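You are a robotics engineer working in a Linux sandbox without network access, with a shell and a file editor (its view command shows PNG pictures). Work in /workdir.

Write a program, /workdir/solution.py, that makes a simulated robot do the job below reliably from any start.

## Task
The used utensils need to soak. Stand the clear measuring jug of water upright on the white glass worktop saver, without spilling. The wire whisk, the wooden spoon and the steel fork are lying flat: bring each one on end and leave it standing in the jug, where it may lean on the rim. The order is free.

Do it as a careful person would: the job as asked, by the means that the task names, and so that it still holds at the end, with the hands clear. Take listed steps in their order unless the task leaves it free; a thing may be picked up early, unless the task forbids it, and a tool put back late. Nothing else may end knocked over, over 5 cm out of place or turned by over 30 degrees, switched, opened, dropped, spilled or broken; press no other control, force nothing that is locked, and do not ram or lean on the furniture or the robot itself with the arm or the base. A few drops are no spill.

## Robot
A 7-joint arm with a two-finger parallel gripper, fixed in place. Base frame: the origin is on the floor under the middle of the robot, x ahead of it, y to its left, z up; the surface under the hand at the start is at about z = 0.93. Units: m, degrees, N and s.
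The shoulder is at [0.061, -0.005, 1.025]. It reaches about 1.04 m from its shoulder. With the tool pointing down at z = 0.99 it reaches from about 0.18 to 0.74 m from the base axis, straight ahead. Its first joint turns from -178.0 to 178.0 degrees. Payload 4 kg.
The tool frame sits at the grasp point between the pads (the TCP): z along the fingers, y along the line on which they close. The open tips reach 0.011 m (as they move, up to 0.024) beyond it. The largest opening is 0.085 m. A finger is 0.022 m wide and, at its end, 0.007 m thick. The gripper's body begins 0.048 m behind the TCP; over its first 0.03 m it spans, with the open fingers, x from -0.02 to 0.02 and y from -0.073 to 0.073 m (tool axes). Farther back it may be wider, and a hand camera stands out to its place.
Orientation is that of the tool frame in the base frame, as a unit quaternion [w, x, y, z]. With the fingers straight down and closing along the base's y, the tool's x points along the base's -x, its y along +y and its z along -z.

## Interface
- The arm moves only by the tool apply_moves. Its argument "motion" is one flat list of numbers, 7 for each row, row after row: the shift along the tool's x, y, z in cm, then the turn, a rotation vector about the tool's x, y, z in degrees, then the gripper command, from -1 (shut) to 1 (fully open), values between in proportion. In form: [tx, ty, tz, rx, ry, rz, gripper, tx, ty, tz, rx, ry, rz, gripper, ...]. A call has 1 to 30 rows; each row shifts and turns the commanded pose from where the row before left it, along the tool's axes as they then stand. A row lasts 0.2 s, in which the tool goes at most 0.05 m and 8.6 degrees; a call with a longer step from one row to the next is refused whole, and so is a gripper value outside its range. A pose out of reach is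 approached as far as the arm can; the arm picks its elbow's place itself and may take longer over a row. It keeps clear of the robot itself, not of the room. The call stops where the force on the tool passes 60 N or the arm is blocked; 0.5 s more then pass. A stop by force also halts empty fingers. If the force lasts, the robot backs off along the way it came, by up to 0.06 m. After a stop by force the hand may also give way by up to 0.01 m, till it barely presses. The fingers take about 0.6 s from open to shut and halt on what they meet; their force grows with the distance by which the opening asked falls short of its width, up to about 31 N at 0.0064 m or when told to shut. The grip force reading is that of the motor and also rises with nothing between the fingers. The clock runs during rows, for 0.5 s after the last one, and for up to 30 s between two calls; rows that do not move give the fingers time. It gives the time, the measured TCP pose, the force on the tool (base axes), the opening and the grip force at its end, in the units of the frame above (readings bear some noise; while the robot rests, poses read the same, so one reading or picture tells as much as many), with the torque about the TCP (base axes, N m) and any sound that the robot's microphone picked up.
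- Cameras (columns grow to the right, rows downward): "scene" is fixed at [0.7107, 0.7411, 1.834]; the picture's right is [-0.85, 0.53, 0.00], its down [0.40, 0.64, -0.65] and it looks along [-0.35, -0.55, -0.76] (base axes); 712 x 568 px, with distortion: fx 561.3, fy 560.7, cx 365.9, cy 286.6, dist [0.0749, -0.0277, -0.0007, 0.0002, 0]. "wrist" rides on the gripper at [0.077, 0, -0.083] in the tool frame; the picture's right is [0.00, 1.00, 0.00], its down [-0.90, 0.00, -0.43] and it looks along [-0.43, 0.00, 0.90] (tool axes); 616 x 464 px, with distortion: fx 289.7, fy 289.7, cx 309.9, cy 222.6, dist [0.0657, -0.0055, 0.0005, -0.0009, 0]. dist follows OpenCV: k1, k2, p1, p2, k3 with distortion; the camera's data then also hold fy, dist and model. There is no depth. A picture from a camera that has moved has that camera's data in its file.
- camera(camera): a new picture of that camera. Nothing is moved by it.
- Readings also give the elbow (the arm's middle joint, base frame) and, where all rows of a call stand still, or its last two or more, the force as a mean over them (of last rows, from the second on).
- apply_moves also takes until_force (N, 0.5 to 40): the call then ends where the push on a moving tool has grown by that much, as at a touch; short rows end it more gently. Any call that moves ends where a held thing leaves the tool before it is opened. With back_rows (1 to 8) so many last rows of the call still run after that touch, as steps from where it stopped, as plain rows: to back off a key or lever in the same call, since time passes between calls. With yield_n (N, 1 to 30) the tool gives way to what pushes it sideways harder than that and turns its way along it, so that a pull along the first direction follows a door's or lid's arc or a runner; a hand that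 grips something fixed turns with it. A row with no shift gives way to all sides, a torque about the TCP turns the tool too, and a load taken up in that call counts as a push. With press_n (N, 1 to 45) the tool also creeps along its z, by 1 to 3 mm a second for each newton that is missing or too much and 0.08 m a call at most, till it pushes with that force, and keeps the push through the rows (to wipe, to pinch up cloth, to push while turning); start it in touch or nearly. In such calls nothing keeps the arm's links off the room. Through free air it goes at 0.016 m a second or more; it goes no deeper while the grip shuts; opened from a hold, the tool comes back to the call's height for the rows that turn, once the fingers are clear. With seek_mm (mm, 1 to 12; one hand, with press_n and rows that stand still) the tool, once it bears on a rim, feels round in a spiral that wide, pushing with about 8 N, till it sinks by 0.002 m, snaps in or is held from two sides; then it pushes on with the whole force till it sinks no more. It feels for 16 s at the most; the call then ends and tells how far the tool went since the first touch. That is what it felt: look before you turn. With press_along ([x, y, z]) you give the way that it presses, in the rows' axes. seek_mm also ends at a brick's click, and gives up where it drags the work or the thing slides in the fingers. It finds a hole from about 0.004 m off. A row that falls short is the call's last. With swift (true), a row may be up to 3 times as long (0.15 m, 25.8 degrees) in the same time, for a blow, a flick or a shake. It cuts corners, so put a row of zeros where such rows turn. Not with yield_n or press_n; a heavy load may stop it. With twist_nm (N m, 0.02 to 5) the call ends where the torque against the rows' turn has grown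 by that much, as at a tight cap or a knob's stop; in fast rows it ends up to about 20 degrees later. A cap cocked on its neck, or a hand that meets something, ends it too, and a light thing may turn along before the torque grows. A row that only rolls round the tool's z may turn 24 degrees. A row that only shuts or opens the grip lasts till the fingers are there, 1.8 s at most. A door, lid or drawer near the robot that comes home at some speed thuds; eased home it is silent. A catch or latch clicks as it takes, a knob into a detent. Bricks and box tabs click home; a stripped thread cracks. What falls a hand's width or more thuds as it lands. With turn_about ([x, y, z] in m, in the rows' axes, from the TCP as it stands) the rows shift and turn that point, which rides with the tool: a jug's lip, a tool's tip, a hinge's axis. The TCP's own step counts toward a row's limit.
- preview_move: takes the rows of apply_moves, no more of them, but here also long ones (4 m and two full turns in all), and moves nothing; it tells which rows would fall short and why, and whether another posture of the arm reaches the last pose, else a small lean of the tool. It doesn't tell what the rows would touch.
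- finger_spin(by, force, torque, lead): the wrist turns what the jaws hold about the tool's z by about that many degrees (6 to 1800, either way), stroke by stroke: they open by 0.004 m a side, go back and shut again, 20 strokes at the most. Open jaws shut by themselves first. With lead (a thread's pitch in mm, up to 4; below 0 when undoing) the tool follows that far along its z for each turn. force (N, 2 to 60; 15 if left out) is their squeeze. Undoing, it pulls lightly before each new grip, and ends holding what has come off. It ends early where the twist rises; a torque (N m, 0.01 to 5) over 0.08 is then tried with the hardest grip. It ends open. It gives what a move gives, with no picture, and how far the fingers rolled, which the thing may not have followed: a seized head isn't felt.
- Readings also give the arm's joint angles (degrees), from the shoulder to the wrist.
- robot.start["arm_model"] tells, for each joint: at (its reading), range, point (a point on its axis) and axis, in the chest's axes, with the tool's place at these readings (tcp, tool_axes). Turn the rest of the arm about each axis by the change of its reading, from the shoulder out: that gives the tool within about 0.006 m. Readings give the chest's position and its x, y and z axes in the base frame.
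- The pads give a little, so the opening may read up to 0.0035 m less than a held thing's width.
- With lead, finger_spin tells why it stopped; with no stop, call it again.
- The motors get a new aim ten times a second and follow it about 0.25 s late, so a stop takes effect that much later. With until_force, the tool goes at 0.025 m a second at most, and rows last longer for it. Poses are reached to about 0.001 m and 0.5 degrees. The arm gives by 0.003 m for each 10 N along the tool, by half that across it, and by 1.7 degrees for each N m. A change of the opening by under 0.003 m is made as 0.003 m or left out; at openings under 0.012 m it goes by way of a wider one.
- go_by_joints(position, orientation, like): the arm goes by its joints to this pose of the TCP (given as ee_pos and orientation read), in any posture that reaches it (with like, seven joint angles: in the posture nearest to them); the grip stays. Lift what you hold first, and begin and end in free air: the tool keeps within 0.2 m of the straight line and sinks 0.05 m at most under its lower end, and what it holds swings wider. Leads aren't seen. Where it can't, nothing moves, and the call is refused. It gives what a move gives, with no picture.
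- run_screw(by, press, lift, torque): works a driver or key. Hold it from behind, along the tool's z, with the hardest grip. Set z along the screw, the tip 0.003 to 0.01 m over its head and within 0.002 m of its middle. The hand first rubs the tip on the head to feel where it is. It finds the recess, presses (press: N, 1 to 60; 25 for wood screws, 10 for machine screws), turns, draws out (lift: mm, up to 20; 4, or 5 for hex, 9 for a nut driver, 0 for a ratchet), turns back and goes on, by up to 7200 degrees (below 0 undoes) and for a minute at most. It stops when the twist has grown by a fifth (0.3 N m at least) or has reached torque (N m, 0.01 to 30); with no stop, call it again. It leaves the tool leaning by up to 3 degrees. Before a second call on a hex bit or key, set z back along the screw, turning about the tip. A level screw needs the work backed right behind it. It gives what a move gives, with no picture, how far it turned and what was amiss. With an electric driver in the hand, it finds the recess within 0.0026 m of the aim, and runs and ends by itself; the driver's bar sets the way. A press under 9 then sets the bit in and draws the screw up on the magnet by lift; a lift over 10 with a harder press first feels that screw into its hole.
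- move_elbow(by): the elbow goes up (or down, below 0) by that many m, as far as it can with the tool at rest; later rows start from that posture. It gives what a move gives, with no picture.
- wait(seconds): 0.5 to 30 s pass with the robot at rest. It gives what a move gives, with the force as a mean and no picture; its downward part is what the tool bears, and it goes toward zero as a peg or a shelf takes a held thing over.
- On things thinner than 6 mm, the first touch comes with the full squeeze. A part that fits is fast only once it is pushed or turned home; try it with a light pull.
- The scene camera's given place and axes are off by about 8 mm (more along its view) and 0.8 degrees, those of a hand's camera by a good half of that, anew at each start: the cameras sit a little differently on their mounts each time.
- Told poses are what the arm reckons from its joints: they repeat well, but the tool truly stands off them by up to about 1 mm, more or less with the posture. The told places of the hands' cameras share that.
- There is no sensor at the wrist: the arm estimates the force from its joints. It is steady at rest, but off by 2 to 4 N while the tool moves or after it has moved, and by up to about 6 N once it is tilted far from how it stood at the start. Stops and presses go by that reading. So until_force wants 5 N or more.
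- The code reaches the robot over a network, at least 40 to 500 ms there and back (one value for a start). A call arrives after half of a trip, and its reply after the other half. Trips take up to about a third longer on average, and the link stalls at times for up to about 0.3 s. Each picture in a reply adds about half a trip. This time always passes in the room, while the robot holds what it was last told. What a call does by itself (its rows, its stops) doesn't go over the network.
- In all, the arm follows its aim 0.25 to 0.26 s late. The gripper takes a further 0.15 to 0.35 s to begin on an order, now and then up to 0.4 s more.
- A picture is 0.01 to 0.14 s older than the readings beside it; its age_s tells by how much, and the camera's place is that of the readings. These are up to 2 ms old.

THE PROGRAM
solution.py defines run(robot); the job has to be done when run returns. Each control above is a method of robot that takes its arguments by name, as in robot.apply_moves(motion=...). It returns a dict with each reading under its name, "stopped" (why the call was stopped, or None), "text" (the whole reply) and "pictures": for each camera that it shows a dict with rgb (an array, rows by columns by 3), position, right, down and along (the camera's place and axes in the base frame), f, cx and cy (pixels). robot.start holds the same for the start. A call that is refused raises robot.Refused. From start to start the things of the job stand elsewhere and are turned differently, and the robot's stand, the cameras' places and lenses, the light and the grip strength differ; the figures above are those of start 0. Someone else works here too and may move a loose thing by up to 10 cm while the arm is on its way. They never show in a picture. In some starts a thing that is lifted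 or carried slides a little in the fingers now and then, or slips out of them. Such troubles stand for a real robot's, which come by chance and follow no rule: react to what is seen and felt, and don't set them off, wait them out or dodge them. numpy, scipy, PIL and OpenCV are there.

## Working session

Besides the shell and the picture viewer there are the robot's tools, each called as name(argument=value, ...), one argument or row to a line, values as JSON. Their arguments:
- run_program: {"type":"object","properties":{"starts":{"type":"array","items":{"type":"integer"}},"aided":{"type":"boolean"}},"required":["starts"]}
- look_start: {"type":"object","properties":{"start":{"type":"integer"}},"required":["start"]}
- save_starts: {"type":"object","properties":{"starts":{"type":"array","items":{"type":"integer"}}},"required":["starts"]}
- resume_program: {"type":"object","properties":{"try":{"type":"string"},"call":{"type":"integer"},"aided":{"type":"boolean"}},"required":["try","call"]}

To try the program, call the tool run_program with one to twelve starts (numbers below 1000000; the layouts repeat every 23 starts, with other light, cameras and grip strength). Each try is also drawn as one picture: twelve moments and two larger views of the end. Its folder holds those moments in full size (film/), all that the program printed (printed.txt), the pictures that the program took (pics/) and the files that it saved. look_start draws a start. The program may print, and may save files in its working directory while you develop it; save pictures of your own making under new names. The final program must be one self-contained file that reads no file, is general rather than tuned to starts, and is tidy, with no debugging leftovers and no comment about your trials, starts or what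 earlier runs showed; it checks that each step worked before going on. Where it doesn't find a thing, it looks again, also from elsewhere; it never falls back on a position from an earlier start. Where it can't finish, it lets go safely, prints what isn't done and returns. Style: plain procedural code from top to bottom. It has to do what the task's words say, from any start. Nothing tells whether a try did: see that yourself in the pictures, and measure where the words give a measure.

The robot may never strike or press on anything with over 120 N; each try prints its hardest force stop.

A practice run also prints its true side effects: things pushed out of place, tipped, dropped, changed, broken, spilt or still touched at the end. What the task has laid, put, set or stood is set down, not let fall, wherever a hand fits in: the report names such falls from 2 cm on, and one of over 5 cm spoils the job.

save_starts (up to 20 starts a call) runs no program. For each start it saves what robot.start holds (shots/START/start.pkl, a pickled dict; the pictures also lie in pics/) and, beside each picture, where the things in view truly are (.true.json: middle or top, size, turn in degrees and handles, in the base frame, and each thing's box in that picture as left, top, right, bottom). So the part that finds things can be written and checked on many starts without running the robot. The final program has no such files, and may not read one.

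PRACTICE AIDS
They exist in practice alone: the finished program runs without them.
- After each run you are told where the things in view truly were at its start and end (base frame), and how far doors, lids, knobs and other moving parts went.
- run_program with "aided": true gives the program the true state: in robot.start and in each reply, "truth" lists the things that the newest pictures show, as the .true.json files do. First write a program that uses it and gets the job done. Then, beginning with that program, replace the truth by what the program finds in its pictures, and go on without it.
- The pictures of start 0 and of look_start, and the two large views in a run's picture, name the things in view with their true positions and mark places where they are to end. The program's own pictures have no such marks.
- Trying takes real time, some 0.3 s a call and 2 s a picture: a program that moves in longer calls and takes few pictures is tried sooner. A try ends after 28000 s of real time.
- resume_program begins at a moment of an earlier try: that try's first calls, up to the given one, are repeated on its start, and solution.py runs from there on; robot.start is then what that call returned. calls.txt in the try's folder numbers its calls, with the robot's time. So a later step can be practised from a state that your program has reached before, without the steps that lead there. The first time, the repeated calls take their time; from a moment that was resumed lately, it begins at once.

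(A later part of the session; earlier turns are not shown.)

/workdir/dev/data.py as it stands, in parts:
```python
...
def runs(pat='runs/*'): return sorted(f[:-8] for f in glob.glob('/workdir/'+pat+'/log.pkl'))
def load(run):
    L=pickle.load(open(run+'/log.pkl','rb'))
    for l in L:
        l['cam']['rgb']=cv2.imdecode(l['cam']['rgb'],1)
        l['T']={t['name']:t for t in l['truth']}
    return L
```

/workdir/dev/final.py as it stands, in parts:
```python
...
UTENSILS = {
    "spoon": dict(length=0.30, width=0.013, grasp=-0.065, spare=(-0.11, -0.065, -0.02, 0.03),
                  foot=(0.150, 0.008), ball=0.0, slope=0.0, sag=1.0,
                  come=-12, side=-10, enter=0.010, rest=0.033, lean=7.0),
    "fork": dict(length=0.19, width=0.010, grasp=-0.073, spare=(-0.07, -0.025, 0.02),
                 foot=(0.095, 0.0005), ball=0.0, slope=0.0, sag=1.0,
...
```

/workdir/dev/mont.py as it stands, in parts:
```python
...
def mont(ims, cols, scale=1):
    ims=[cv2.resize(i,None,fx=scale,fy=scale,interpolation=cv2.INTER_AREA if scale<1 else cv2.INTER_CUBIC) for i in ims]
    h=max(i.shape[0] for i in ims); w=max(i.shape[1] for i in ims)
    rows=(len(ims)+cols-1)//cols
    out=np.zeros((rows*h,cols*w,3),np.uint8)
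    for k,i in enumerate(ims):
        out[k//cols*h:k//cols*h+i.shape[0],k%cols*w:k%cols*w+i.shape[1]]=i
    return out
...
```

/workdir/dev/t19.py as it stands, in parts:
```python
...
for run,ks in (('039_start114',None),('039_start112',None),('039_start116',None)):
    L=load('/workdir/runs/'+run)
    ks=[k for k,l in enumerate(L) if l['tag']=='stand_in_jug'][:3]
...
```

```bash
cd /workdir && cat dev/see.py dev/wrap.py dev/rehang.py dev/inject.py dev/env.py dev/hand_data.py
```

```text
# ---------------------------------------------------------------- pictures

def project(picture, points, mount=None):
    """Pixels of points in a wrist picture; mount is the shift and turn of the camera off its told place."""
    mount = state["mount"] if mount is None else mount
    R = np.column_stack([picture["right"], picture["down"], picture["along"]])
    d = (points - picture["position"] - R @ mount[:3]) @ (R @ Rot.from_rotvec(mount[3:6]).as_matrix())
    depth = np.maximum(d[..., 2], 0.01)
    x, y = np.clip(d[..., 0] / depth, -2, 2), np.clip(d[..., 1] / depth, -2, 2)
    k1, k2, p1, p2, k3 = picture["dist"]
    r2 = x * x + y * y
    gain = 1 + r2 * (k1 + r2 * (k2 + r2 * k3))
    return np.stack([picture["cx"] + picture["f"] * (x * gain + 2 * p1 * x * y + p2 * (r2 + 2 * x * x)),
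                     picture["cy"] + picture["fy"] * (y * gain + 2 * p2 * x * y + p1 * (r2 + 2 * y * y))], -1)


def sample(image, pixels):
    return cv2.remap(image, pixels.astype(np.float32), None, cv2.INTER_LINEAR)


def floor_plan(xs, ys, z):
    return np.stack(np.meshgrid(xs, ys, z, indexing="ij"), -1)[:, :, 0]


def free_pixels(picture, p, R, opening):
    """1 where the hand leaves the view free."""
    free = np.zeros(picture["rgb"].shape[:2], np.uint8)
    free[3:-3, 3:-3] = 1
    half, tip = opening / 2, 0.024 - 0.013 * (opening / 0.085) ** 3
    pad = (-0.015, 0.015), (half - 0.004, half + 0.014), (tip - 0.045, tip + 0.003)
    link = (-0.022, 0.022), (half - 0.004, 0.078), (-0.06, tip - 0.036)
    body = (0.0, 0.036), (0.0, 0.04), (-0.07, -0.062)
    for xs, ys, zs in (pad, link, body):
        for side in (1, -1):
            corners = np.array([[x, y * side, z] for x in xs for y in ys for z in zs])
            pixels = project(picture, p + corners @ R.T, np.zeros(6))
            cv2.fillConvexPoly(free, cv2.convexHull(pixels.astype(np.int32)), 0)
    return free.astype(np.float32)


def edge_field(rgb, free):
    """Per pixel: its sharpness as an edge, as a vector at twice the edge's angle, and whether it is free."""
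    tone = cv2.GaussianBlur(np.sqrt(rgb.astype(np.float32) + 4), (0, 0), 0.8)
    gx, gy = cv2.Sobel(tone, -1, 1, 0), cv2.Sobel(tone, -1, 0, 1)
    xx, yy, xy = (gx * gx).sum(2), (gy * gy).sum(2), (gx * gy).sum(2)
    scale = cv2.GaussianBlur(xx + yy, (0, 0), 2.5) + 3 * np.median((xx + yy)[free > 0]) + 1e-3
    return np.dstack([(yy - xx) / scale, -2 * xy / scale, np.ones_like(xx)]) * free[..., None]


def look():
    """A wrist picture, taken at rest."""
    pause(0.5)
    picture = dict(state["robot"].camera(camera="wrist")["pictures"]["wrist"])
    picture["grey"] = cv2.GaussianBlur(picture["rgb"].astype(np.float32).mean(2), (0, 0), 0.7)
    picture["free"] = free_pixels(picture, *pose(), state["reading"]["opening"])
    picture["field"] = edge_field(picture["rgb"], picture["free"])
    return picture


def look_from(poses):
    """Pictures from these tool poses, with the fingers open."""
    state["grip"] = 1.0
    pictures = []
    for p, R in poses:
        if not swing(p, R) and state["reading"]["stopped"]:
            raise Trouble("the arm met something on its way to a viewpoint")
        pictures.append(look())
    return pictures


# ---------------------------------------------------------------- finding things
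# A place is (x, y, z of the support, yaw).

def find_saver(pictures):
    """The place of a light oblong of the saver's size in darker surroundings, or None."""
    cell, half = 0.005, 58
    xs, ys = np.arange(-0.8, 1.3, cell), np.arange(-1.3, 1.3, cell)
    total = seen = 0
    for picture in pictures:
        pixels = project(picture, floor_plan(xs, ys, SAVER_TOP))
        free = sample(picture["free"], pixels)
        total, seen = total + sample(picture["grey"], pixels) * free, seen + free
    light = total / np.maximum(seen, 1)
    plan = np.clip(light / np.percentile(light[seen > 0.5], 97) * 4 - 2, -1, 1) * np.minimum(seen, 1)
    span = np.arange(-half, half + 1) * cell
    fits = []
    for yaw in range(0, 180, 2):
        beyond = (np.abs(floor_plan(span, span, 0) @ turn(UP, yaw)) - SAVER_HALF)[..., :2].max(2)
        inside, around = beyond < 0, (beyond > 0) & (beyond < 0.025)
        template = (inside / inside.sum() - around / around.sum()) / 2
        scores = cv2.matchTemplate(plan.astype(np.float32), template.astype(np.float32), cv2.TM_CCORR)
        i, j = np.unravel_index(np.argmax(scores), scores.shape)
        fits.append((scores[i, j], xs[i + half], ys[j + half], WORKTOP, yaw))
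    return np.array(max(fits)[1:]) if max(fits)[0] > 0.62 else None


def calibrate(pictures, saver):
    """Fit the camera's mount and the saver's place to the saver's edges in several pictures."""
    run = np.linspace(-0.88, 0.88, 40)[:, None]
    sides = [(heading(a), heading(a + 90)) for a in (0, 90, 180, 270)]
    border = np.vstack([(n + t * run) * SAVER_HALF for n, t in sides])
    outward = np.vstack([n + 0 * run for n, t in sides])
    # Unknowns: the mount (6), the saver's shift and turn (3), and how far bright edges bloom.
    spread = np.array([0.005, 0.005, 0.008, 0.008, 0.008, 0.008, 1, 1, 1, 0.5])

    def edge(picture, v, shift=0):
        Q = turn(UP, saver[3] + np.degrees(v[8]))
        points = level(saver[:2] + v[6:8], SAVER_TOP) + (border + shift) @ Q.T
        side_shows = np.sum((picture["position"] - points) * (outward @ Q.T), 1) > 0
        return project(picture, points - np.outer(side_shows, UP) * 0.0035, v[:6])

    def marks_in(picture, v, span):
        offsets = np.arange(-span, span + 0.01, 0.25)
        pixels = edge(picture, v)
        tangent = edge(picture, v, np.cross(UP, outward) * 0.001) - pixels
        normal = tangent[:, ::-1] * [1, -1] / np.maximum(np.linalg.norm(tangent, axis=1, keepdims=True), 1e-9)
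        normal *= np.sign(np.sum(normal * (edge(picture, v, outward * 0.001) - pixels), 1))[:, None]
        lines = pixels[:, None] + offsets[:, None] * normal[:, None]
        drop = sample(picture["grey"], lines - normal[:, None]) - sample(picture["grey"], lines + normal[:, None])
        weight = np.maximum(drop - 0.7 * drop.max(1, keepdims=True), 0) + 1e-9
        found = pixels + normal * (weight @ offsets / weight.sum(1))[:, None]
        return picture, found, normal, (drop.max(1) > 25) & (sample(picture["free"], lines).min(1) > 0.99)

    def misfit(v, marks):
        gaps = [(np.sum((found - edge(picture, v)) * normal, 1) - v[9])[good]
                for picture, found, normal, good in marks]
        return np.concatenate(gaps + [v / spread * 0.5])

    v = np.zeros(10)
    for span, loss in ((14, "soft_l1"), (4, "cauchy"), (2.5, "cauchy")):
        marks = [marks_in(picture, v, span) for picture in pictures]
        fit = least_squares(misfit, v, args=(marks,), x_scale=np.minimum(spread, 0.01), loss=loss, f_scale=0.4)
        v = fit.x
    if len(fit.fun) < 150 or np.median(np.abs(fit.fun)) > 0.6:
        raise Trouble("the saver's edges are not seen clearly")
    return v[:6], saver + [v[6], v[7], 0, np.degrees(v[8])]


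def saver_margin(p):
    """How far a point lies inside the saver's border."""
    saver = state["saver"]
    return (SAVER_HALF - np.abs((p[:3] - saver[:3]) @ turn(UP, saver[3])))[:2].min()


def edge_match(pictures, points, tangents, blur):
    """How well the pictures show edges through the points along the tangents, and whether they see them."""
    total = seen = 0
    for picture in pictures:
        pixels = project(picture, points)
        t = project(picture, points + tangents * 0.001) - pixels
        angle = 2 * np.arctan2(t[..., 1], t[..., 0])
        sigma = blur * picture["f"] / max(picture["position"][2] - points[..., 2].mean(), 0.1)
        field = sample(cv2.GaussianBlur(picture["field"], (0, 0), max(sigma, 0.3)), pixels)
        total = total + field[..., 0] * np.cos(angle) + field[..., 1] * np.sin(angle)
        seen = seen + field[..., 2]
    return total / np.maximum(seen, 1), np.minimum(seen, 1)


def placed(rows, places):
    """The points and tangents of an outline at each of several places."""
    R = Rot.from_rotvec(np.radians(places[:, 3:]) * UP).as_matrix().transpose(0, 2, 1)
    return places[:, None, :3] + rows[:, :3] @ R, rows[:, 3:6] @ R


def rough_places(name, pictures, centre, reach):
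    """The best few places round a centre where a thing's outline fits a plan of the pictures' edges."""
    rows, cell = OUTLINES[name], 0.003
    half = int(np.hypot(rows[:, 0], rows[:, 1]).max() / cell) + 2
    xs, ys = (c + np.arange(-reach - half * cell, reach + half * cell, cell) for c in centre[:2])
    storey = np.round(rows[:, 2] / 0.07)
    plans = {}
    for k in set(storey):
        points = floor_plan(xs, ys, support(centre) + rows[storey == k, 2].mean())
        plans[k] = np.dstack([edge_match(pictures, points, heading(a), 0.002)[0] for a in (0, 45)])
    x, y, z = np.moveaxis((floor_plan(xs, ys, 0) - SHOULDER)[half:-half, half:-half], 2, 0)
    past_saver = wrap(bearing((x, y)) - azimuth(state["saver"])) < -18
    out_of_bounds = np.hypot(x, y) > np.where(past_saver, 0.55, 0.79)
    found = []
    for yaw in range(0, 360, 3):
        (points,), (tangents,) = placed(rows, np.array([[0, 0, 0, yaw]]))
        angle = 2 * np.arctan2(tangents[:, 1], tangents[:, 0])
        votes = np.column_stack([np.cos(angle), np.sin(angle)]) * rows[:, 6:7]
        cells = np.round(points[:, :2] / cell).astype(int) + half
        scores = -9.0 * out_of_bounds
        for k, plan in plans.items():
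            template = np.zeros((2 * half + 1, 2 * half + 1, 2), np.float32)
            np.add.at(template, tuple(cells[storey == k].T), votes[storey == k])
            scores = scores + cv2.matchTemplate(plan.astype(np.float32), template, cv2.TM_CCORR)
        i, j = np.unravel_index(np.argmax(scores), scores.shape)
        found.append((scores[i, j], xs[i + half], ys[j + half], yaw))
    places = []
    for score, x, y, yaw in sorted(found, reverse=True):
        if all(np.hypot(x - p[0], y - p[1]) > 0.015 or abs(wrap(yaw - p[3])) > 10 for p in places):
            places.append(np.array([x, y, support(np.array([x, y, 0])), yaw]))
    return places[:12]


def support(p):
    return SAVER_TOP if saver_margin(p) > 0 else WORKTOP


def refine(name, pictures, place):
    """The place nearby where a thing's outline fits best."""
    rows = OUTLINES[name]
    arm = np.abs(rows[:, 0]).max()
    grid = np.mgrid[-3:4, -2:3, -2:3].reshape(3, -1).T
    for step in (0.0025, 0.0012, 0.0005, 0.0002):
        shifts = grid[:, :2] @ turn(UP, place[3]).T[:2] * step
        places = place + np.column_stack([shifts, np.degrees(grid[:, 2] * step / arm)])
        place = places[np.argmax(edge_match(pictures, *placed(rows, places), step * 0.6)[0] @ rows[:, 6])]
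    return place


def likeness(name, pictures, place):
    """Up to 1 where both the main stroke and the rest of a thing's outline show, and no edges run on beyond it."""
    rows = OUTLINES[name]
    match = np.tanh(1.2 * edge_match(pictures, *placed(rows, place[None]), 0.0008)[0][0])
    weight, main = rows[:, 6], rows[:, 7] == 0
    shown = [max(np.average(match[part], weights=weight[part]), 0) for part in (main, ~main & (weight > 0))]
    return np.sqrt(np.prod(shown)) + 1.5 * np.maximum(match, 0) @ np.minimum(weight, 0)


def locate(name, pictures, centre=SHOULDER, reach=0.8, close_up=False):
    """The place of a thing round a centre, or None where the pictures don't show it."""
    places = [refine(name, pictures, place) for place in rough_places(name, pictures, centre, reach)]
    scores = [likeness(name, pictures, place) for place in places]
    best = places[np.argmax(scores)]
    faint = close_up or (name == "jug" and saver_margin(best) > -JUG_FOOT)
    return best if max(scores) > (FAINTLY_LIKE if faint else LIKE_ENOUGH[name]) else None


def apart(a, b):
    """How far two places differ, taking the turn at the end of a 0.1 m arm."""
    return np.hypot(*(a - b)[:2]) + 0.1 * abs(np.radians(wrap(a[3] - b[3])))


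# ======== dev wrapper (logging only)
import pickle
LOG = []; TXT = []
NAMES = {'saver': 'glass worktop saver', 'jug': 'measuring jug', 'spoon': 'wooden spoon', 'fork': 'fork', 'whisk': 'whisk'}
TRUTH = {}
def say(*a, loud=False):
    t = "%5.1f " % state["reading"]["time"] + " ".join(str(x) for x in a); TXT.append(t)
    if loud: print(t)
class Spy:
    def __init__(s, r): s.r = r; s.start = r.start; s.Refused = r.Refused; s.n = 0
    def __getattr__(s, k):
        def f(**kw):
            o = getattr(s.r, k)(**kw); s.n += 1
            for t in o.get("truth") or []: TRUTH[t["name"]] = t
            if k == "camera":
                import inspect
                c = dict(o["pictures"][kw["camera"]]); c["rgb"] = cv2.imencode(".png", c["rgb"])[1]
                tag = [f.function for f in inspect.stack()[2:5] if f.function not in ("look_from", "w")][0]
                LOG.append(dict(tag=tag, cam=c, truth=o.get("truth") or [], pose=pose(), opening=state["reading"]["opening"], which=kw["camera"], mount=state["mount"], saver=state.get("saver"), finds=[], call=s.n))
            elif state.get("watch") is not None: say("  ", k, np.round(o["contact_force"], 0), (o["stopped"] or "")[:20], in_jug(state["watch"]))
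            if kw.get("until_force") == 7 and state.get("watch") is None: say("   F", o["contact_force"], o["opening"], TRUTH.get(NAMES["jug"], {}).get("tilt"), (o["stopped"] or "")[:20])
            if k != "camera" and "fell short" in o.get("text", "") + str(o.get("stopped")): say("SHORT", o["text"][:300], loud=True)
            if k != "camera" and o.get("stopped") and "until_force" not in kw: say("STOP", o["stopped"][16:50], np.round(o["ee_pos"], 3), loud=True)
            return o
        return f
def true_place(n):
    t = TRUTH.get(NAMES[n])
    if t is None: return None
    c = np.array(t['centre']) - (0.0145 * heading(t['yaw']) if n == 'jug' else 0)
    return np.array([c[0], c[1], t['foot_top_z'][0], t['yaw']])
_likeness, _locate = likeness, locate
def locate(name, pictures, centre=SHOULDER, reach=0.8, close_up=False):
    sc = []
    def spy(n, p, place):
        v = _likeness(n, p, place); sc.append((v, place)); return v
    globals()["likeness"] = spy
    r = _locate(name, pictures, centre, reach, close_up)
    globals()["likeness"] = _likeness
    v, b = max(sc, key=lambda x: x[0]); t = true_place(name)
    nxt = max([s for s, p in sc if np.hypot(*(p - b)[:2]) > 0.03 or (name != "jug" and abs(wrap(p[3] - b[3])) > 30)] + [0])
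    e = "" if t is None else "err %.1f %.1f %.1f" % (*((turn(UP, -t[3]) @ level(b[:3] - t[:3], 0))[:2] * 1000), wrap(b[3] - t[3]))
    bad = t is not None and (np.hypot(*(b - t)[:2]) > 0.008 or (abs(wrap(b[3] - t[3])) > 15 and LOG[-1]['tag'] in ('pinch_jug', 'pick', 'survey')))
    LOG[-1]["finds"].append(dict(name=name, n=len(pictures), centre=centre, reach=reach, score=v, place=b, truth=t))
    say("locate", name, LOG[-1]["tag"], "#%d" % (len(LOG) - 1), "%.2f next %.2f" % (v, nxt), e, "NONE" if r is None else "", loud=(r is not None) if reach == 0.4 else (r is None or bad))
    return r
def traced(n, loud=lambda r: False):
    f = globals()[n]
    def w(*a, **k):
        say(">", n, a[0] if isinstance(a[0], str) else "", "call", state["robot"].n); r = f(*a, **k); q = state["reading"]
        say("<", n, a[0] if isinstance(a[0], str) else "", r if isinstance(r, (bool, np.bool_)) else r is not None, np.round(q["ee_pos"], 3), "open", q["opening"], loud=loud(r)); say("    q", np.round(q["joint angles"]).astype(int))
        return r
    globals()[n] = w
no = lambda r: r is None or r is False or r is np.False_
for n in ("pinch_jug", "carry_jug", "pick", "stand_in_jug"): traced(n, no)
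traced("lift")
_home = go_home
def go_home(a):
    state["watch"] = None; _home(a)
traced("move_aside", lambda r: True)
def in_jug(jug):
    out = ""
    for n in UTENSILS:
        t = TRUTH.get(NAMES[n])
        if not t: continue
        c = turn(UP, -azimuth(jug[:3])) @ (np.array(t["centre"]) - jug[:3])
        if np.hypot(*c[:2]) < 0.12:
            out += " | %s r%.0f a%.0f z%.0f..%.0f" % (n[:2], np.hypot(*c[:2]) * 1000, bearing(c), *((np.array(t["foot_top_z"]) - jug[2]) * 1000))
            if t.get("handles"):
                h = np.array(t["handles"][0]) - t["centre"]; out += " L%.0f" % np.degrees(np.arctan2(np.hypot(*h[:2]), h[2]))
    return out
_in_hand, _lower = in_hand, lower_into_jug
def rel(name):
    t = TRUTH.get(NAMES[name]); p, R = pose()
    return np.zeros(3) if not t else R.T @ (np.array(t["centre"]) - p) * 1000
def in_hand(name, place):
    state["rel0"] = rel(name); return _in_hand(name, place)
def lower_into_jug(name, held, jug):
    d = rel(name) - state["rel0"]
    say("in hand", name, np.round(d, 1), "call", state["robot"].n, loud=np.linalg.norm(d) > 6)
    state['watch'] = jug; r = _lower(name, held, jug); p, R = pose()
    say("lowered", name, r, "foot z %.1f" % ((p + R @ held[0] - jug[:3])[2] * 1000 - 4 - UTENSILS[name]["ball"] * 1000), in_jug(jug), loud=not r)
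    state["jug"] = jug
    return r
_follow = follow
def follow(way, per_call=30, **how):
    r = _follow(way, per_call, **how)
    if not r and not state["reading"]["stopped"]:
        import inspect
        p, R = pose(); say("NOT ARRIVED", [f.function for f in inspect.stack()[1:5]], np.round((p - way[-1][0]) * 1000), np.round(np.degrees(Rot.from_matrix(R.T @ way[-1][1]).magnitude()), 1), np.round(state["reading"]["joint angles"]), loud=True)
    return r
_run = run
def run(robot):
    try:
        _run(Spy(robot))
        if "jug" in state and TRUTH:
            Spy(robot).wait(seconds=5); Spy(robot).camera(camera="scene"); say("END", in_jug(state["jug"]), loud=True)
    finally:
        pickle.dump(LOG, open("log.pkl", "wb")); open("trace.txt", "w").write("\n".join(TXT))

_pause = pause; HN = [0]
def hang_look(): return look()
def pause(seconds):
    if seconds == 7 and HN[0] in (0, 2):
        return
    if seconds == 7: hang_look()
    _pause(seconds)
def hangs_out(picture):
    HN[0] += 1; say("hang", HN[0], in_jug(state["jug"]), loud=True)
    return HN[0] < 4

TURNS = {"spoon": [16, 28], "fork": [], "whisk": [14, 26]}
VETO = True
_inh, _sits = in_hand, sits_true
def in_hand(name, place):
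    r = _inh(name, place); th = state["injected"] = TURNS[name].pop(0) if TURNS[name] else None
    if th:
        p, R = pose(); c = p + R[:, 2] * 0.018; move(p + UP * 0.05, step=0.01)
        R1 = R @ turn([0, 1, 0], -th); move(c + UP * 0.05 - R1[:, 2] * 0.018, R1, turn_step=4)
        move(c + UP * 0.003 - R1[:, 2] * 0.018, R1, step=0.004, until_force=8); move(pose()[0] + UP * 0.12, step=0.01)
    return r
def sits_true(name, held, picture):
    r = _sits(name, held, picture); say("sits", name, state["injected"], r, loud=not VETO and bool(state["injected"]))
    return False if VETO and state["injected"] else r
_lay = lay_down
def lay_down(name, p, R, span):
    h = holding(); _lay(name, p, R, span); t = TRUTH[NAMES[name]]
    say("laid", name, np.round((pose()[0] - p) * 1000), t["foot_top_z"], loud=h and abs(pose()[0][2] - p[2]) > 0.003)
import sys,time,os; sys.path.insert(0,'/workdir/dev')
from data import *
from mont import mont
for f in ('core2','shapes','see','job'): exec(open('/workdir/dev/%s.py'%f).read())
np.set_printoptions(precision=2,suppress=True,linewidth=200)
N={'saver':'glass worktop saver','jug':'measuring jug','spoon':'wooden spoon','fork':'fork','whisk':'whisk'}
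def true(T,n):
    t=T[N[n]]; c=np.array(t['centre'])-(0.0145*heading(t['yaw']) if n=='jug' else 0)
    return np.array([c[0],c[1],t['foot_top_z'][0],t['yaw']])
def err(p,t,n=''):
    d=turn(UP,-t[3])@level(p[:3]-t[:3],0); y=wrap(p[3]-t[3])
    if n=='saver': y=wrap(2*y)/2
    return '%5.1f %5.1f %5.1f'%(d[0]*1e3,d[1]*1e3,y)
def prep(l):
    picture=dict(l['cam'])
    picture["grey"] = cv2.GaussianBlur(picture["rgb"].astype(np.float32).mean(2), (0, 0), 0.7)
    picture["free"] = free_pixels(picture, *l['pose'], l['opening'])
    picture["field"] = edge_field(picture["rgb"], picture["free"])
    return picture
def setup(L):
    l=[l for l in L if l.get('saver') is not None][0]; state.update(mount=l['mount'],saver=l['saver'])
exec(open('/workdir/dev/env.py').read())
import pickle
D=[]
for run in runs('runs/0[1-9]*'):
    if run.split('/')[-1]<'033': continue
    L=load(run)
    if not any(l.get('saver') is not None for l in L): continue
    setup(L)
    for k,l in enumerate(L):
        if l['tag']=='pick' and l['finds']: last=l
        if l['tag'] in ('stand_in_jug','sit_in_hand'):
            n=last['finds'][0]['name']
            if N[n] not in l['T'] or N[n] not in last['T']: continue
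            place=true(last['T'],n); place[2]=support(place); p,R=handle_grasp(n,place,UTENSILS[n]['grasp'])
            def ax(T,p,R):
                t=T[N[n]]; c=R.T@(np.array(t['centre'])-p); h=R.T@(np.array(t['handles'][0])-p) if t.get('handles') else np.array([0,0,.02]); return c,h
            c0,h0=ax(last['T'],p,R); c1,h1=ax(l['T'],*l['pose'])
            ang=lambda v: np.degrees(np.arctan2(v[2],-v[0]))
            D.append(dict(id=run.split('/')[-1][:3]+'_'+run.split('start')[-1]+'#%d'%k,name=n,l={x:l[x] for x in ('cam','pose','opening','tag')},mount=state['mount'],saver=state['saver'],place=place,grasp=(p,R),th=wrap(ang(c1-h1)-ang(c0-h0)),dc=c1-c0,dh=h1-h0,h0=h0,c0=c0))
pickle.dump(D,open('/workdir/dev/hand.pkl','wb')); print(len(D))
for n in UTENSILS:
    d=[x for x in D if x['name']==n]; print(n,len(d),d[0]['c0']*1e3,d[0]['h0']*1e3,np.sort([round(x['th']) for x in d]))
```

```bash
cd /workdir; ls runs | tail -30; diff <(sed -n '/^def let_sink/,/^def stand_in/p' dev/final_v1.py) /dev/null | head -60; grep -n "def " dev/final_v1.py | tail -30
```

```text
037_start103
037_start104
037_start105
037_start106
037_start107
037_start108
037_start109
037_start110
037_start111
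038_start101
038_start109
039_start112
039_start113
039_start114
039_start115
039_start116
039_start117
039_start118
039_start119
039_start120
039_start121
039_start122
039_start124
040_start103
040_start111
040_start122
041_start103
041_start111
041_start113
041_start122
1,11d0
< def let_sink():
<     """Give the whisk's ball time to sink; the lower finger stirs the handle only where it still hangs out flat."""
<     p, R = pose()
<     for nudge in range(2):
<         pause(6)
<         move(p + R[:, 1] * np.sign(R[2, 1]) * 0.012, R, step=0.003)
<         move(p, R, step=0.006)
<     pause(6)
< 
< 
< def stand_in_jug(name, place, jug):
531:def survey(wanted, others):
547:def seen_in(pictures, names):
552:def check_jug(spot):
562:def spine(name, place):
568:def clearance(points, things):
577:def rim_grasp(jug):
585:def pinch_jug(jug):
608:def carry_jug(jug, goal, things):
627:def jug_goal():
633:def at_goal(jug):
637:def jug_to_saver(jug, things):
658:def handle_grasp(name, place, at):
669:def room_beside(jug, p, R):
674:def grasp_room(name, place, at, things, jug):
681:def pick(name, place, at):
707:def lift(towards):
715:def lay_down(name, p, R):
724:def free_shift(name, place, things, jug):
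737:def move_aside(name, place, things, jug):
753:def standing_pose(name, held, jug, off, height, lean):
762:def in_hand(name, place):
773:def stage_pose(jug, pitch, z):
779:def lower_into_jug(name, held, jug):
783:    def descent(s):
798:def let_sink():
808:def stand_in_jug(name, place, jug):
842:def utensil_to_jug(name, lying, jug):
876:def withdraw(z):
886:def give_up():
893:def run(robot):
```

```bash
cd /workdir && cat dev/data.py dev/mont.py dev/x_head.py | head -90; cat > dev/t30.py <<'E'
exec(open('/workdir/dev/env.py').read())
ims=[];labs=[]
for run in runs('runs/04[01]*'):
    L=load(run)
    for k,l in enumerate(L):
        if l['tag'] in ('let_sink','hang_look'):
            t=l['T'].get('whisk'); 
            h=np.array(t['handles'][0])-t['centre']; Lean=np.degrees(np.arctan2(np.hypot(*h[:2]),h[2]))
            p,R=l['pose']; c=R.T@(np.array(t['centre'])-p)*1000; hh=R.T@(np.array(t['handles'][0])-p)*1000
            print(run[-12:],k,l['tag'],'L%.0f'%Lean,c.round(0),hh.round(0),l['opening'])
E
python3 dev/t30.py
```

```text
import pickle,glob,cv2,numpy as np
def runs(pat='runs/*'): return sorted(f[:-8] for f in glob.glob('/workdir/'+pat+'/log.pkl'))
def load(run):
    L=pickle.load(open(run+'/log.pkl','rb'))
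    for l in L:
        l['cam']['rgb']=cv2.imdecode(l['cam']['rgb'],1)
        l['T']={t['name']:t for t in l['truth']}
    return L
import pickle, numpy as np, cv2, sys
def mont(ims, cols, scale=1):
    ims=[cv2.resize(i,None,fx=scale,fy=scale,interpolation=cv2.INTER_AREA if scale<1 else cv2.INTER_CUBIC) for i in ims]
    h=max(i.shape[0] for i in ims); w=max(i.shape[1] for i in ims)
    rows=(len(ims)+cols-1)//cols
    out=np.zeros((rows*h,cols*w,3),np.uint8)
    for k,i in enumerate(ims):
        out[k//cols*h:k//cols*h+i.shape[0],k%cols*w:k%cols*w+i.shape[1]]=i
    return out
if __name__=='__main__':
    for cam in ('scene','wrist'):
        for g in range(2):
            ims=[]
            for s in range(g*12,g*12+12):
                d=pickle.load(open(f'shots/{s}/start.pkl','rb'))
                im=d['pictures'][cam]['rgb'][:,:,::-1].copy()
                cv2.putText(im,str(s),(5,30),0,1,(0,255,255),2)
                ims.append(im)
            cv2.imwrite(f'dev/m_{cam}{g}.png',mont(ims,4,0.7))

JUG=None
def show(k):
    o=state["reading"]; T={t['name']:t for t in o['truth']}
    j=T['measuring jug']; c=np.array(j['centre'])-0.0145*heading(j['yaw']); c[2]=j['foot_top_z'][0]
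    out=''
    for n in ('wooden spoon','fork','whisk'):
        t=T.get(n)
        if not t: continue
        d=turn(UP,-azimuth(c))@(np.array(t['centre'])-c)
        out+=" | %s r%.0f a%.0f z%.0f..%.0f"%(n[:2],np.hypot(*d[:2])*1000,bearing(d),*((np.array(t["foot_top_z"])-c[2])*1000))
        if t.get('handles'):
            h=np.array(t["handles"][0])-t["centre"]; out+=" L%.0f"%np.degrees(np.arctan2(np.hypot(*h[:2]),h[2]))
    t=T['whisk']; p,R=pose()
    print(k,o['time'],o['opening'],np.round(o['contact_force']),out,np.round(R.T@(np.array(t['handles'][0])-p)*1000),(o['stopped'] or '')[:18])
def setup(robot):
    state.update(robot=robot, reading=robot.start, grip=-1.0)
    robot.camera(camera="scene"); robot.camera(camera="wrist"); state["reading"]=robot.wait(seconds=0.5); show('start')
def idle(n,s=0.5):
    for i in range(n): state["reading"]=state['robot'].wait(seconds=s); show('w')
def tr():
    T={t['name']:t for t in state["reading"]['truth']}
    j=T['measuring jug']; c=np.array(j['centre'])-0.0145*heading(j['yaw']); c[2]=j['foot_top_z'][0]
    t=T['whisk']; ax=unit(np.array(t['handles'][0])-t['centre'])
    return np.r_[c,j['yaw']],np.array(t['centre']),ax
def brief():
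    jug,c,ax=tr(); b=c-ax*0.1-jug[:3]
    return "L%.0f/b%.0f"%(np.degrees(np.arccos(ax[2])),b[2]*1000-48.5)
def regrasp():
    jug,c,ax=tr(); a=azimuth(jug)
    R=axes(ax,heading(a-36)); p=c+ax*0.085
    move(p-R[:,2]*0.05,R,step=0.01); move(p,R,step=0.01); fingers(0)
    jug,c,ax=tr(); p,R=pose()
    return R.T@(c-ax*0.1-p),R.T@ax
def spose(held,jug,off,height,lean,side=54,come=-36):
    a=azimuth(jug); foot,axis=held; sd=heading(a+side)
    R = axes(tip_over(sd, lean) @ UP, heading(a + come)) @ axes(axis, [0, 0, 1]).T
    return jug[:3] + sd * off + UP * (JUG_FLOOR + 0.0445 + height) - R @ foot, R
def watch(n):
    o=[]
    for i in range(n):
        follow([pose()]); o.append(brief())
    return ' '.join(o)
def reseat(held,jug,lean,off,side,h=0.001):
    move(pose()[0]+UP*0.025,step=0.01)
    move(*spose(held,jug,-0.008,0.03,8,side),step=0.008,turn_step=4)
    move(*spose(held,jug,-0.008,h,8,side),step=0.008)
    move(*spose(held,jug,off,h,lean,side),step=0.005,turn_step=3)
def release(prof):
    state['grip']=1.0; p,R=pose()
    follow([(p-R[:,2]*d,R) for d in prof])
def where():
    jug,c,ax=tr(); return "a%.0f"%wrap(bearing(ax)-azimuth(jug))
041_start103 74 let_sink L28 [-102.   -9.    7.] [-21. -12.   7.] 0.0853
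041_start103 75 hang_look L28 [-97.  -9.   5.] [-17. -12.   6.] 0.0847
041_start103 76 let_sink L28 [-97.  -9.   5.] [-16. -12.   6.] 0.0847
041_start103 77 let_sink L28 [-102.   -9.    7.] [-22. -12.   9.] 0.0853
041_start103 78 hang_look L31 [-95.  -9.   7.] [-15. -16.   6.] 0.0853
041_start103 79 let_sink L29 [-101.   -9.    7.] [-20. -12.   7.] 0.0853
041_start111 61 let_sink L32 [-97.  -6.  -4.] [-18. -14.   8.] 0.0853
041_start111 62 hang_look L44 [-66.  -6.   2.] [ 11. -30.  16.] 0.0853
041_start111 63 let_sink L44 [-66.  -6.   2.] [ 11. -30.  16.] 0.0853
041_start111 64 let_sink L52 [-56.  -3.  19.] [ 13. -33.  49.] 0.0848
041_start111 65 hang_look L52 [-56.  -3.  19.] [ 13. -33.  48.] 0.0848
041_start111 66 let_sink L52 [-56.  -3.  19.] [ 13. -33.  48.] 0.0848
041_start113 58 let_sink L33 [-95.  -4.  -2.] [-16. -12.  11.] 0.0852
041_start113 59 hang_look L35 [-91.   1.  12.] [-16.  -6.  40.] 0.0852
041_start113 60 let_sink L35 [-91.   1.  12.] [-16.  -6.  40.] 0.0852
041_start113 61 let_sink L35 [-91.  -1.  12.] [-15.  -8.  40.] 0.0847
041_start113 62 hang_look L35 [-92.  -0.  11.] [-16.  -7.  40.] 0.0852
041_start113 63 let_sink L35 [-92.  -0.  11.] [-16.  -7.  40.] 0.0852
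041_start122 56 let_sink L32 [-95.  -3.  -2.] [-16. -13.   9.] 0.0851
041_start122 57 hang_look L33 [-98.  -3.   2.] [-20. -11.  21.] 0.0851
041_start122 58 let_sink L33 [-98.  -3.   2.] [-20. -11.  21.] 0.0851
041_start122 59 let_sink L35 [-91.   1.  14.] [-16.  -7.  42.] 0.0851
041_start122 60 hang_look L35 [-92.   1.  12.] [-17.  -7.  41.] 0.0847
041_start122 61 let_sink L35 [-92.   0.  12.] [-17.  -7.  41.] 0.0847
```

```bash
cd /workdir && cat > dev/t30.py <<'E'
exec(open('/workdir/dev/env.py').read())
ims=[]
for run,ks in (('041_start103',(74,78)),('041_start111',(61,62,64)),('041_start113',(58,60)),('041_start122',(56,57))):
    L=load('/workdir/runs/'+run)
    for k in ks:
        im=L[k]['cam']['rgb'][:,:,::-1].copy(); cv2.putText(im,run[-3:]+'#%d'%k,(5,30),0,1,(0,255,255),2); ims.append(im)
cv2.imwrite('/workdir/dev/a.png',mont(ims,3,0.9))
E
python3 dev/t30.py
```

```text
(no output)
```

View /workdir/dev/a.png

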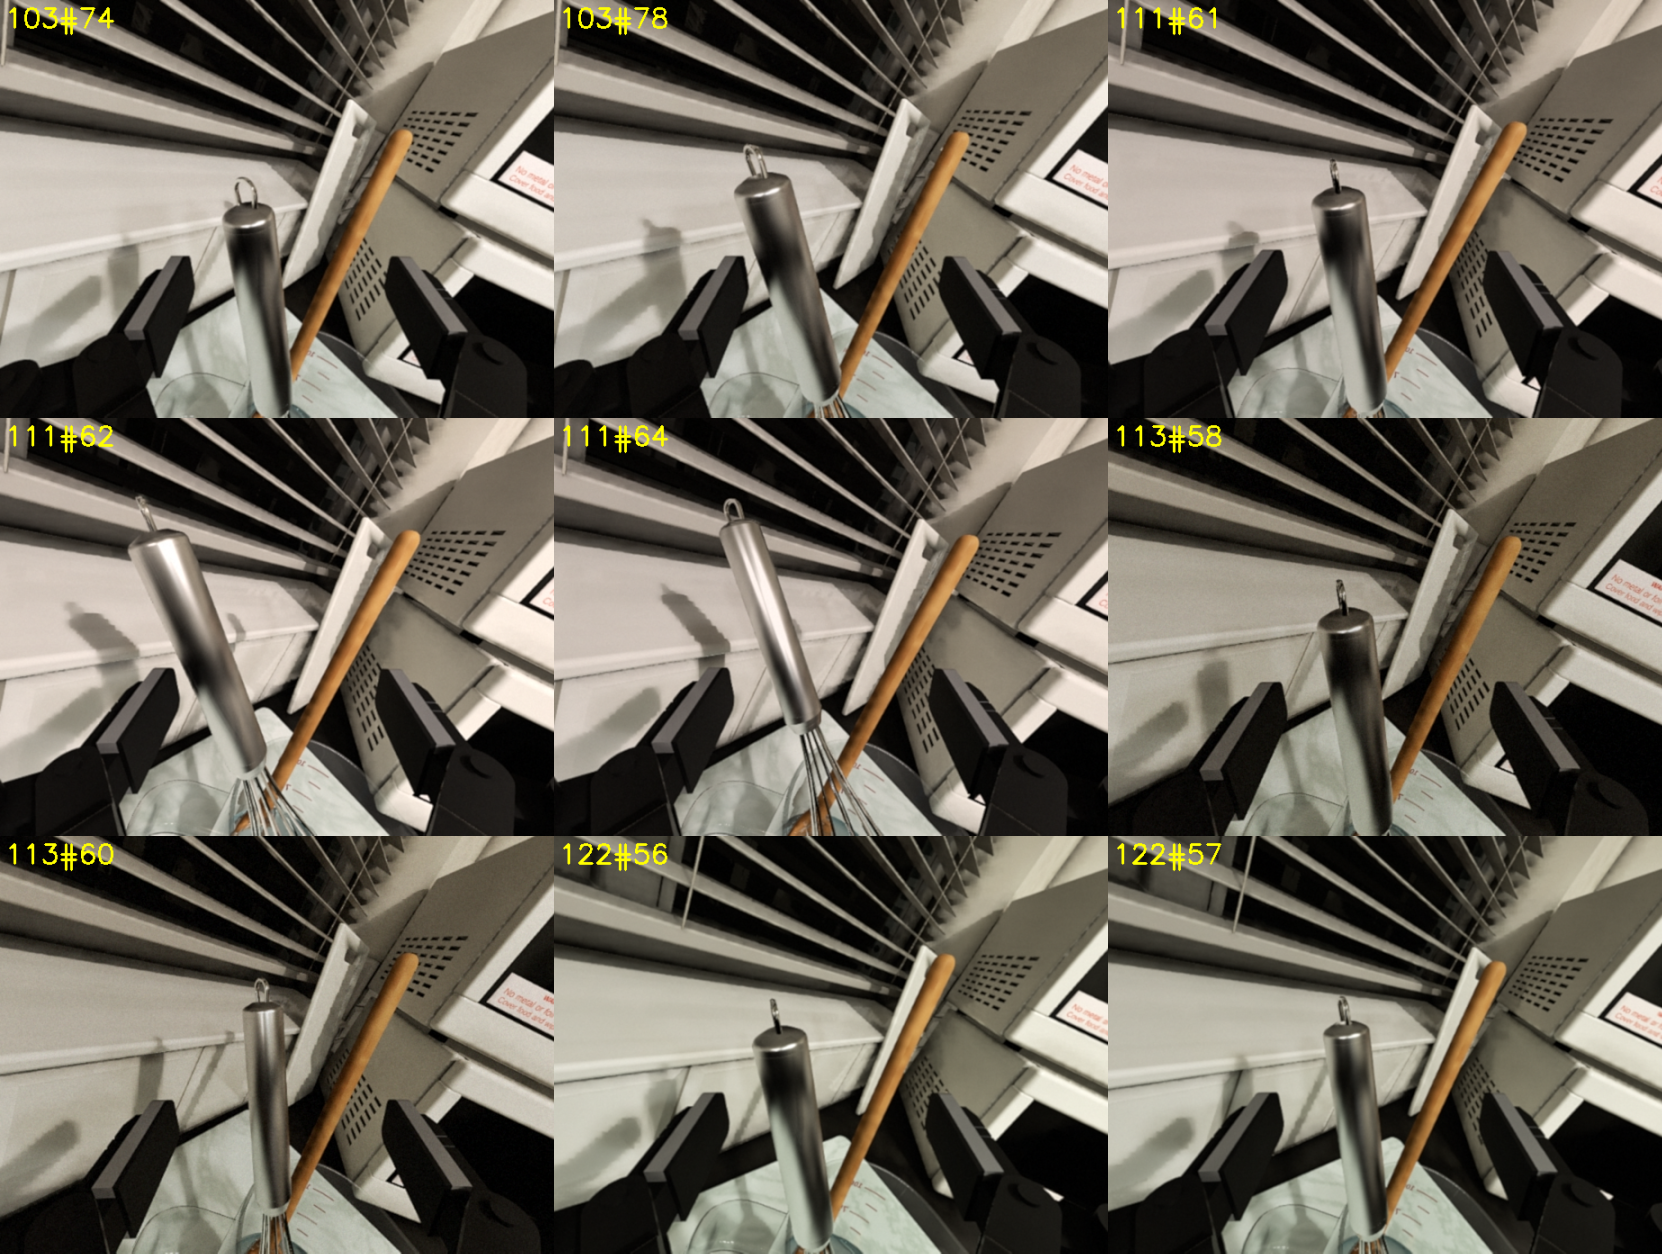

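```bash
cd /workdir && python3 dev/hand_data.py && cat > dev/t31.py <<'E'
exec(open('/workdir/dev/env.py').read())
import pickle
D=pickle.load(open('/workdir/dev/hand.pkl','rb'))
ims=[]
for n in UTENSILS:
    d=sorted([x for x in D if x['name']==n],key=lambda x:x['th'])
    for x in [d[0],d[len(d)//2],d[-4],d[-2],d[-1]]:
        im=x['l']['cam']['rgb'][:,130:490,::-1].copy(); cv2.putText(im,x['id']+' %.0f'%x['th'],(5,25),0,.8,(0,255,255),2); ims.append(im)
cv2.imwrite('/workdir/dev/a.png',mont(ims,5,0.95))
E
python3 dev/t31.py
```

```text
150
spoon 53 [-65.  -0.  16.] [-5.16  0.65 18.  ] [ 0  0  0  0  0  0  0  0  0  0  0  0  0  0  0  0  0  0  0  1  1  1  1  1  1  1  1  1  1  1  1  1  1  1  1  2  2  2  3  3  4  4  4  5  7 10 11 12 15 15 24 24 64]
fork 46 [-73.   0.  19.] [ 0.  0. 20.] [-1  0  0  0  0  0  0  0  0  0  0  0  0  0  0  0  0  0  0  0  0  0  0  0  0  0  0  0  0  0  1  1  1  1  1  2  2  2  3  3  4  6  6  7  8  9]
whisk 51 [-85.   0.  -3.] [-5.01 -1.69 10.  ] [-1 -1  0  0  0  0  0  0  0  0  0  0  0  0  0  0  0  0  0  0  0  1  1  1  1  1  1  1  1  1  1  2  2  2  2  3  3  3  3  4  4  5  5  5  7 10 10 16 21 21 26]
```

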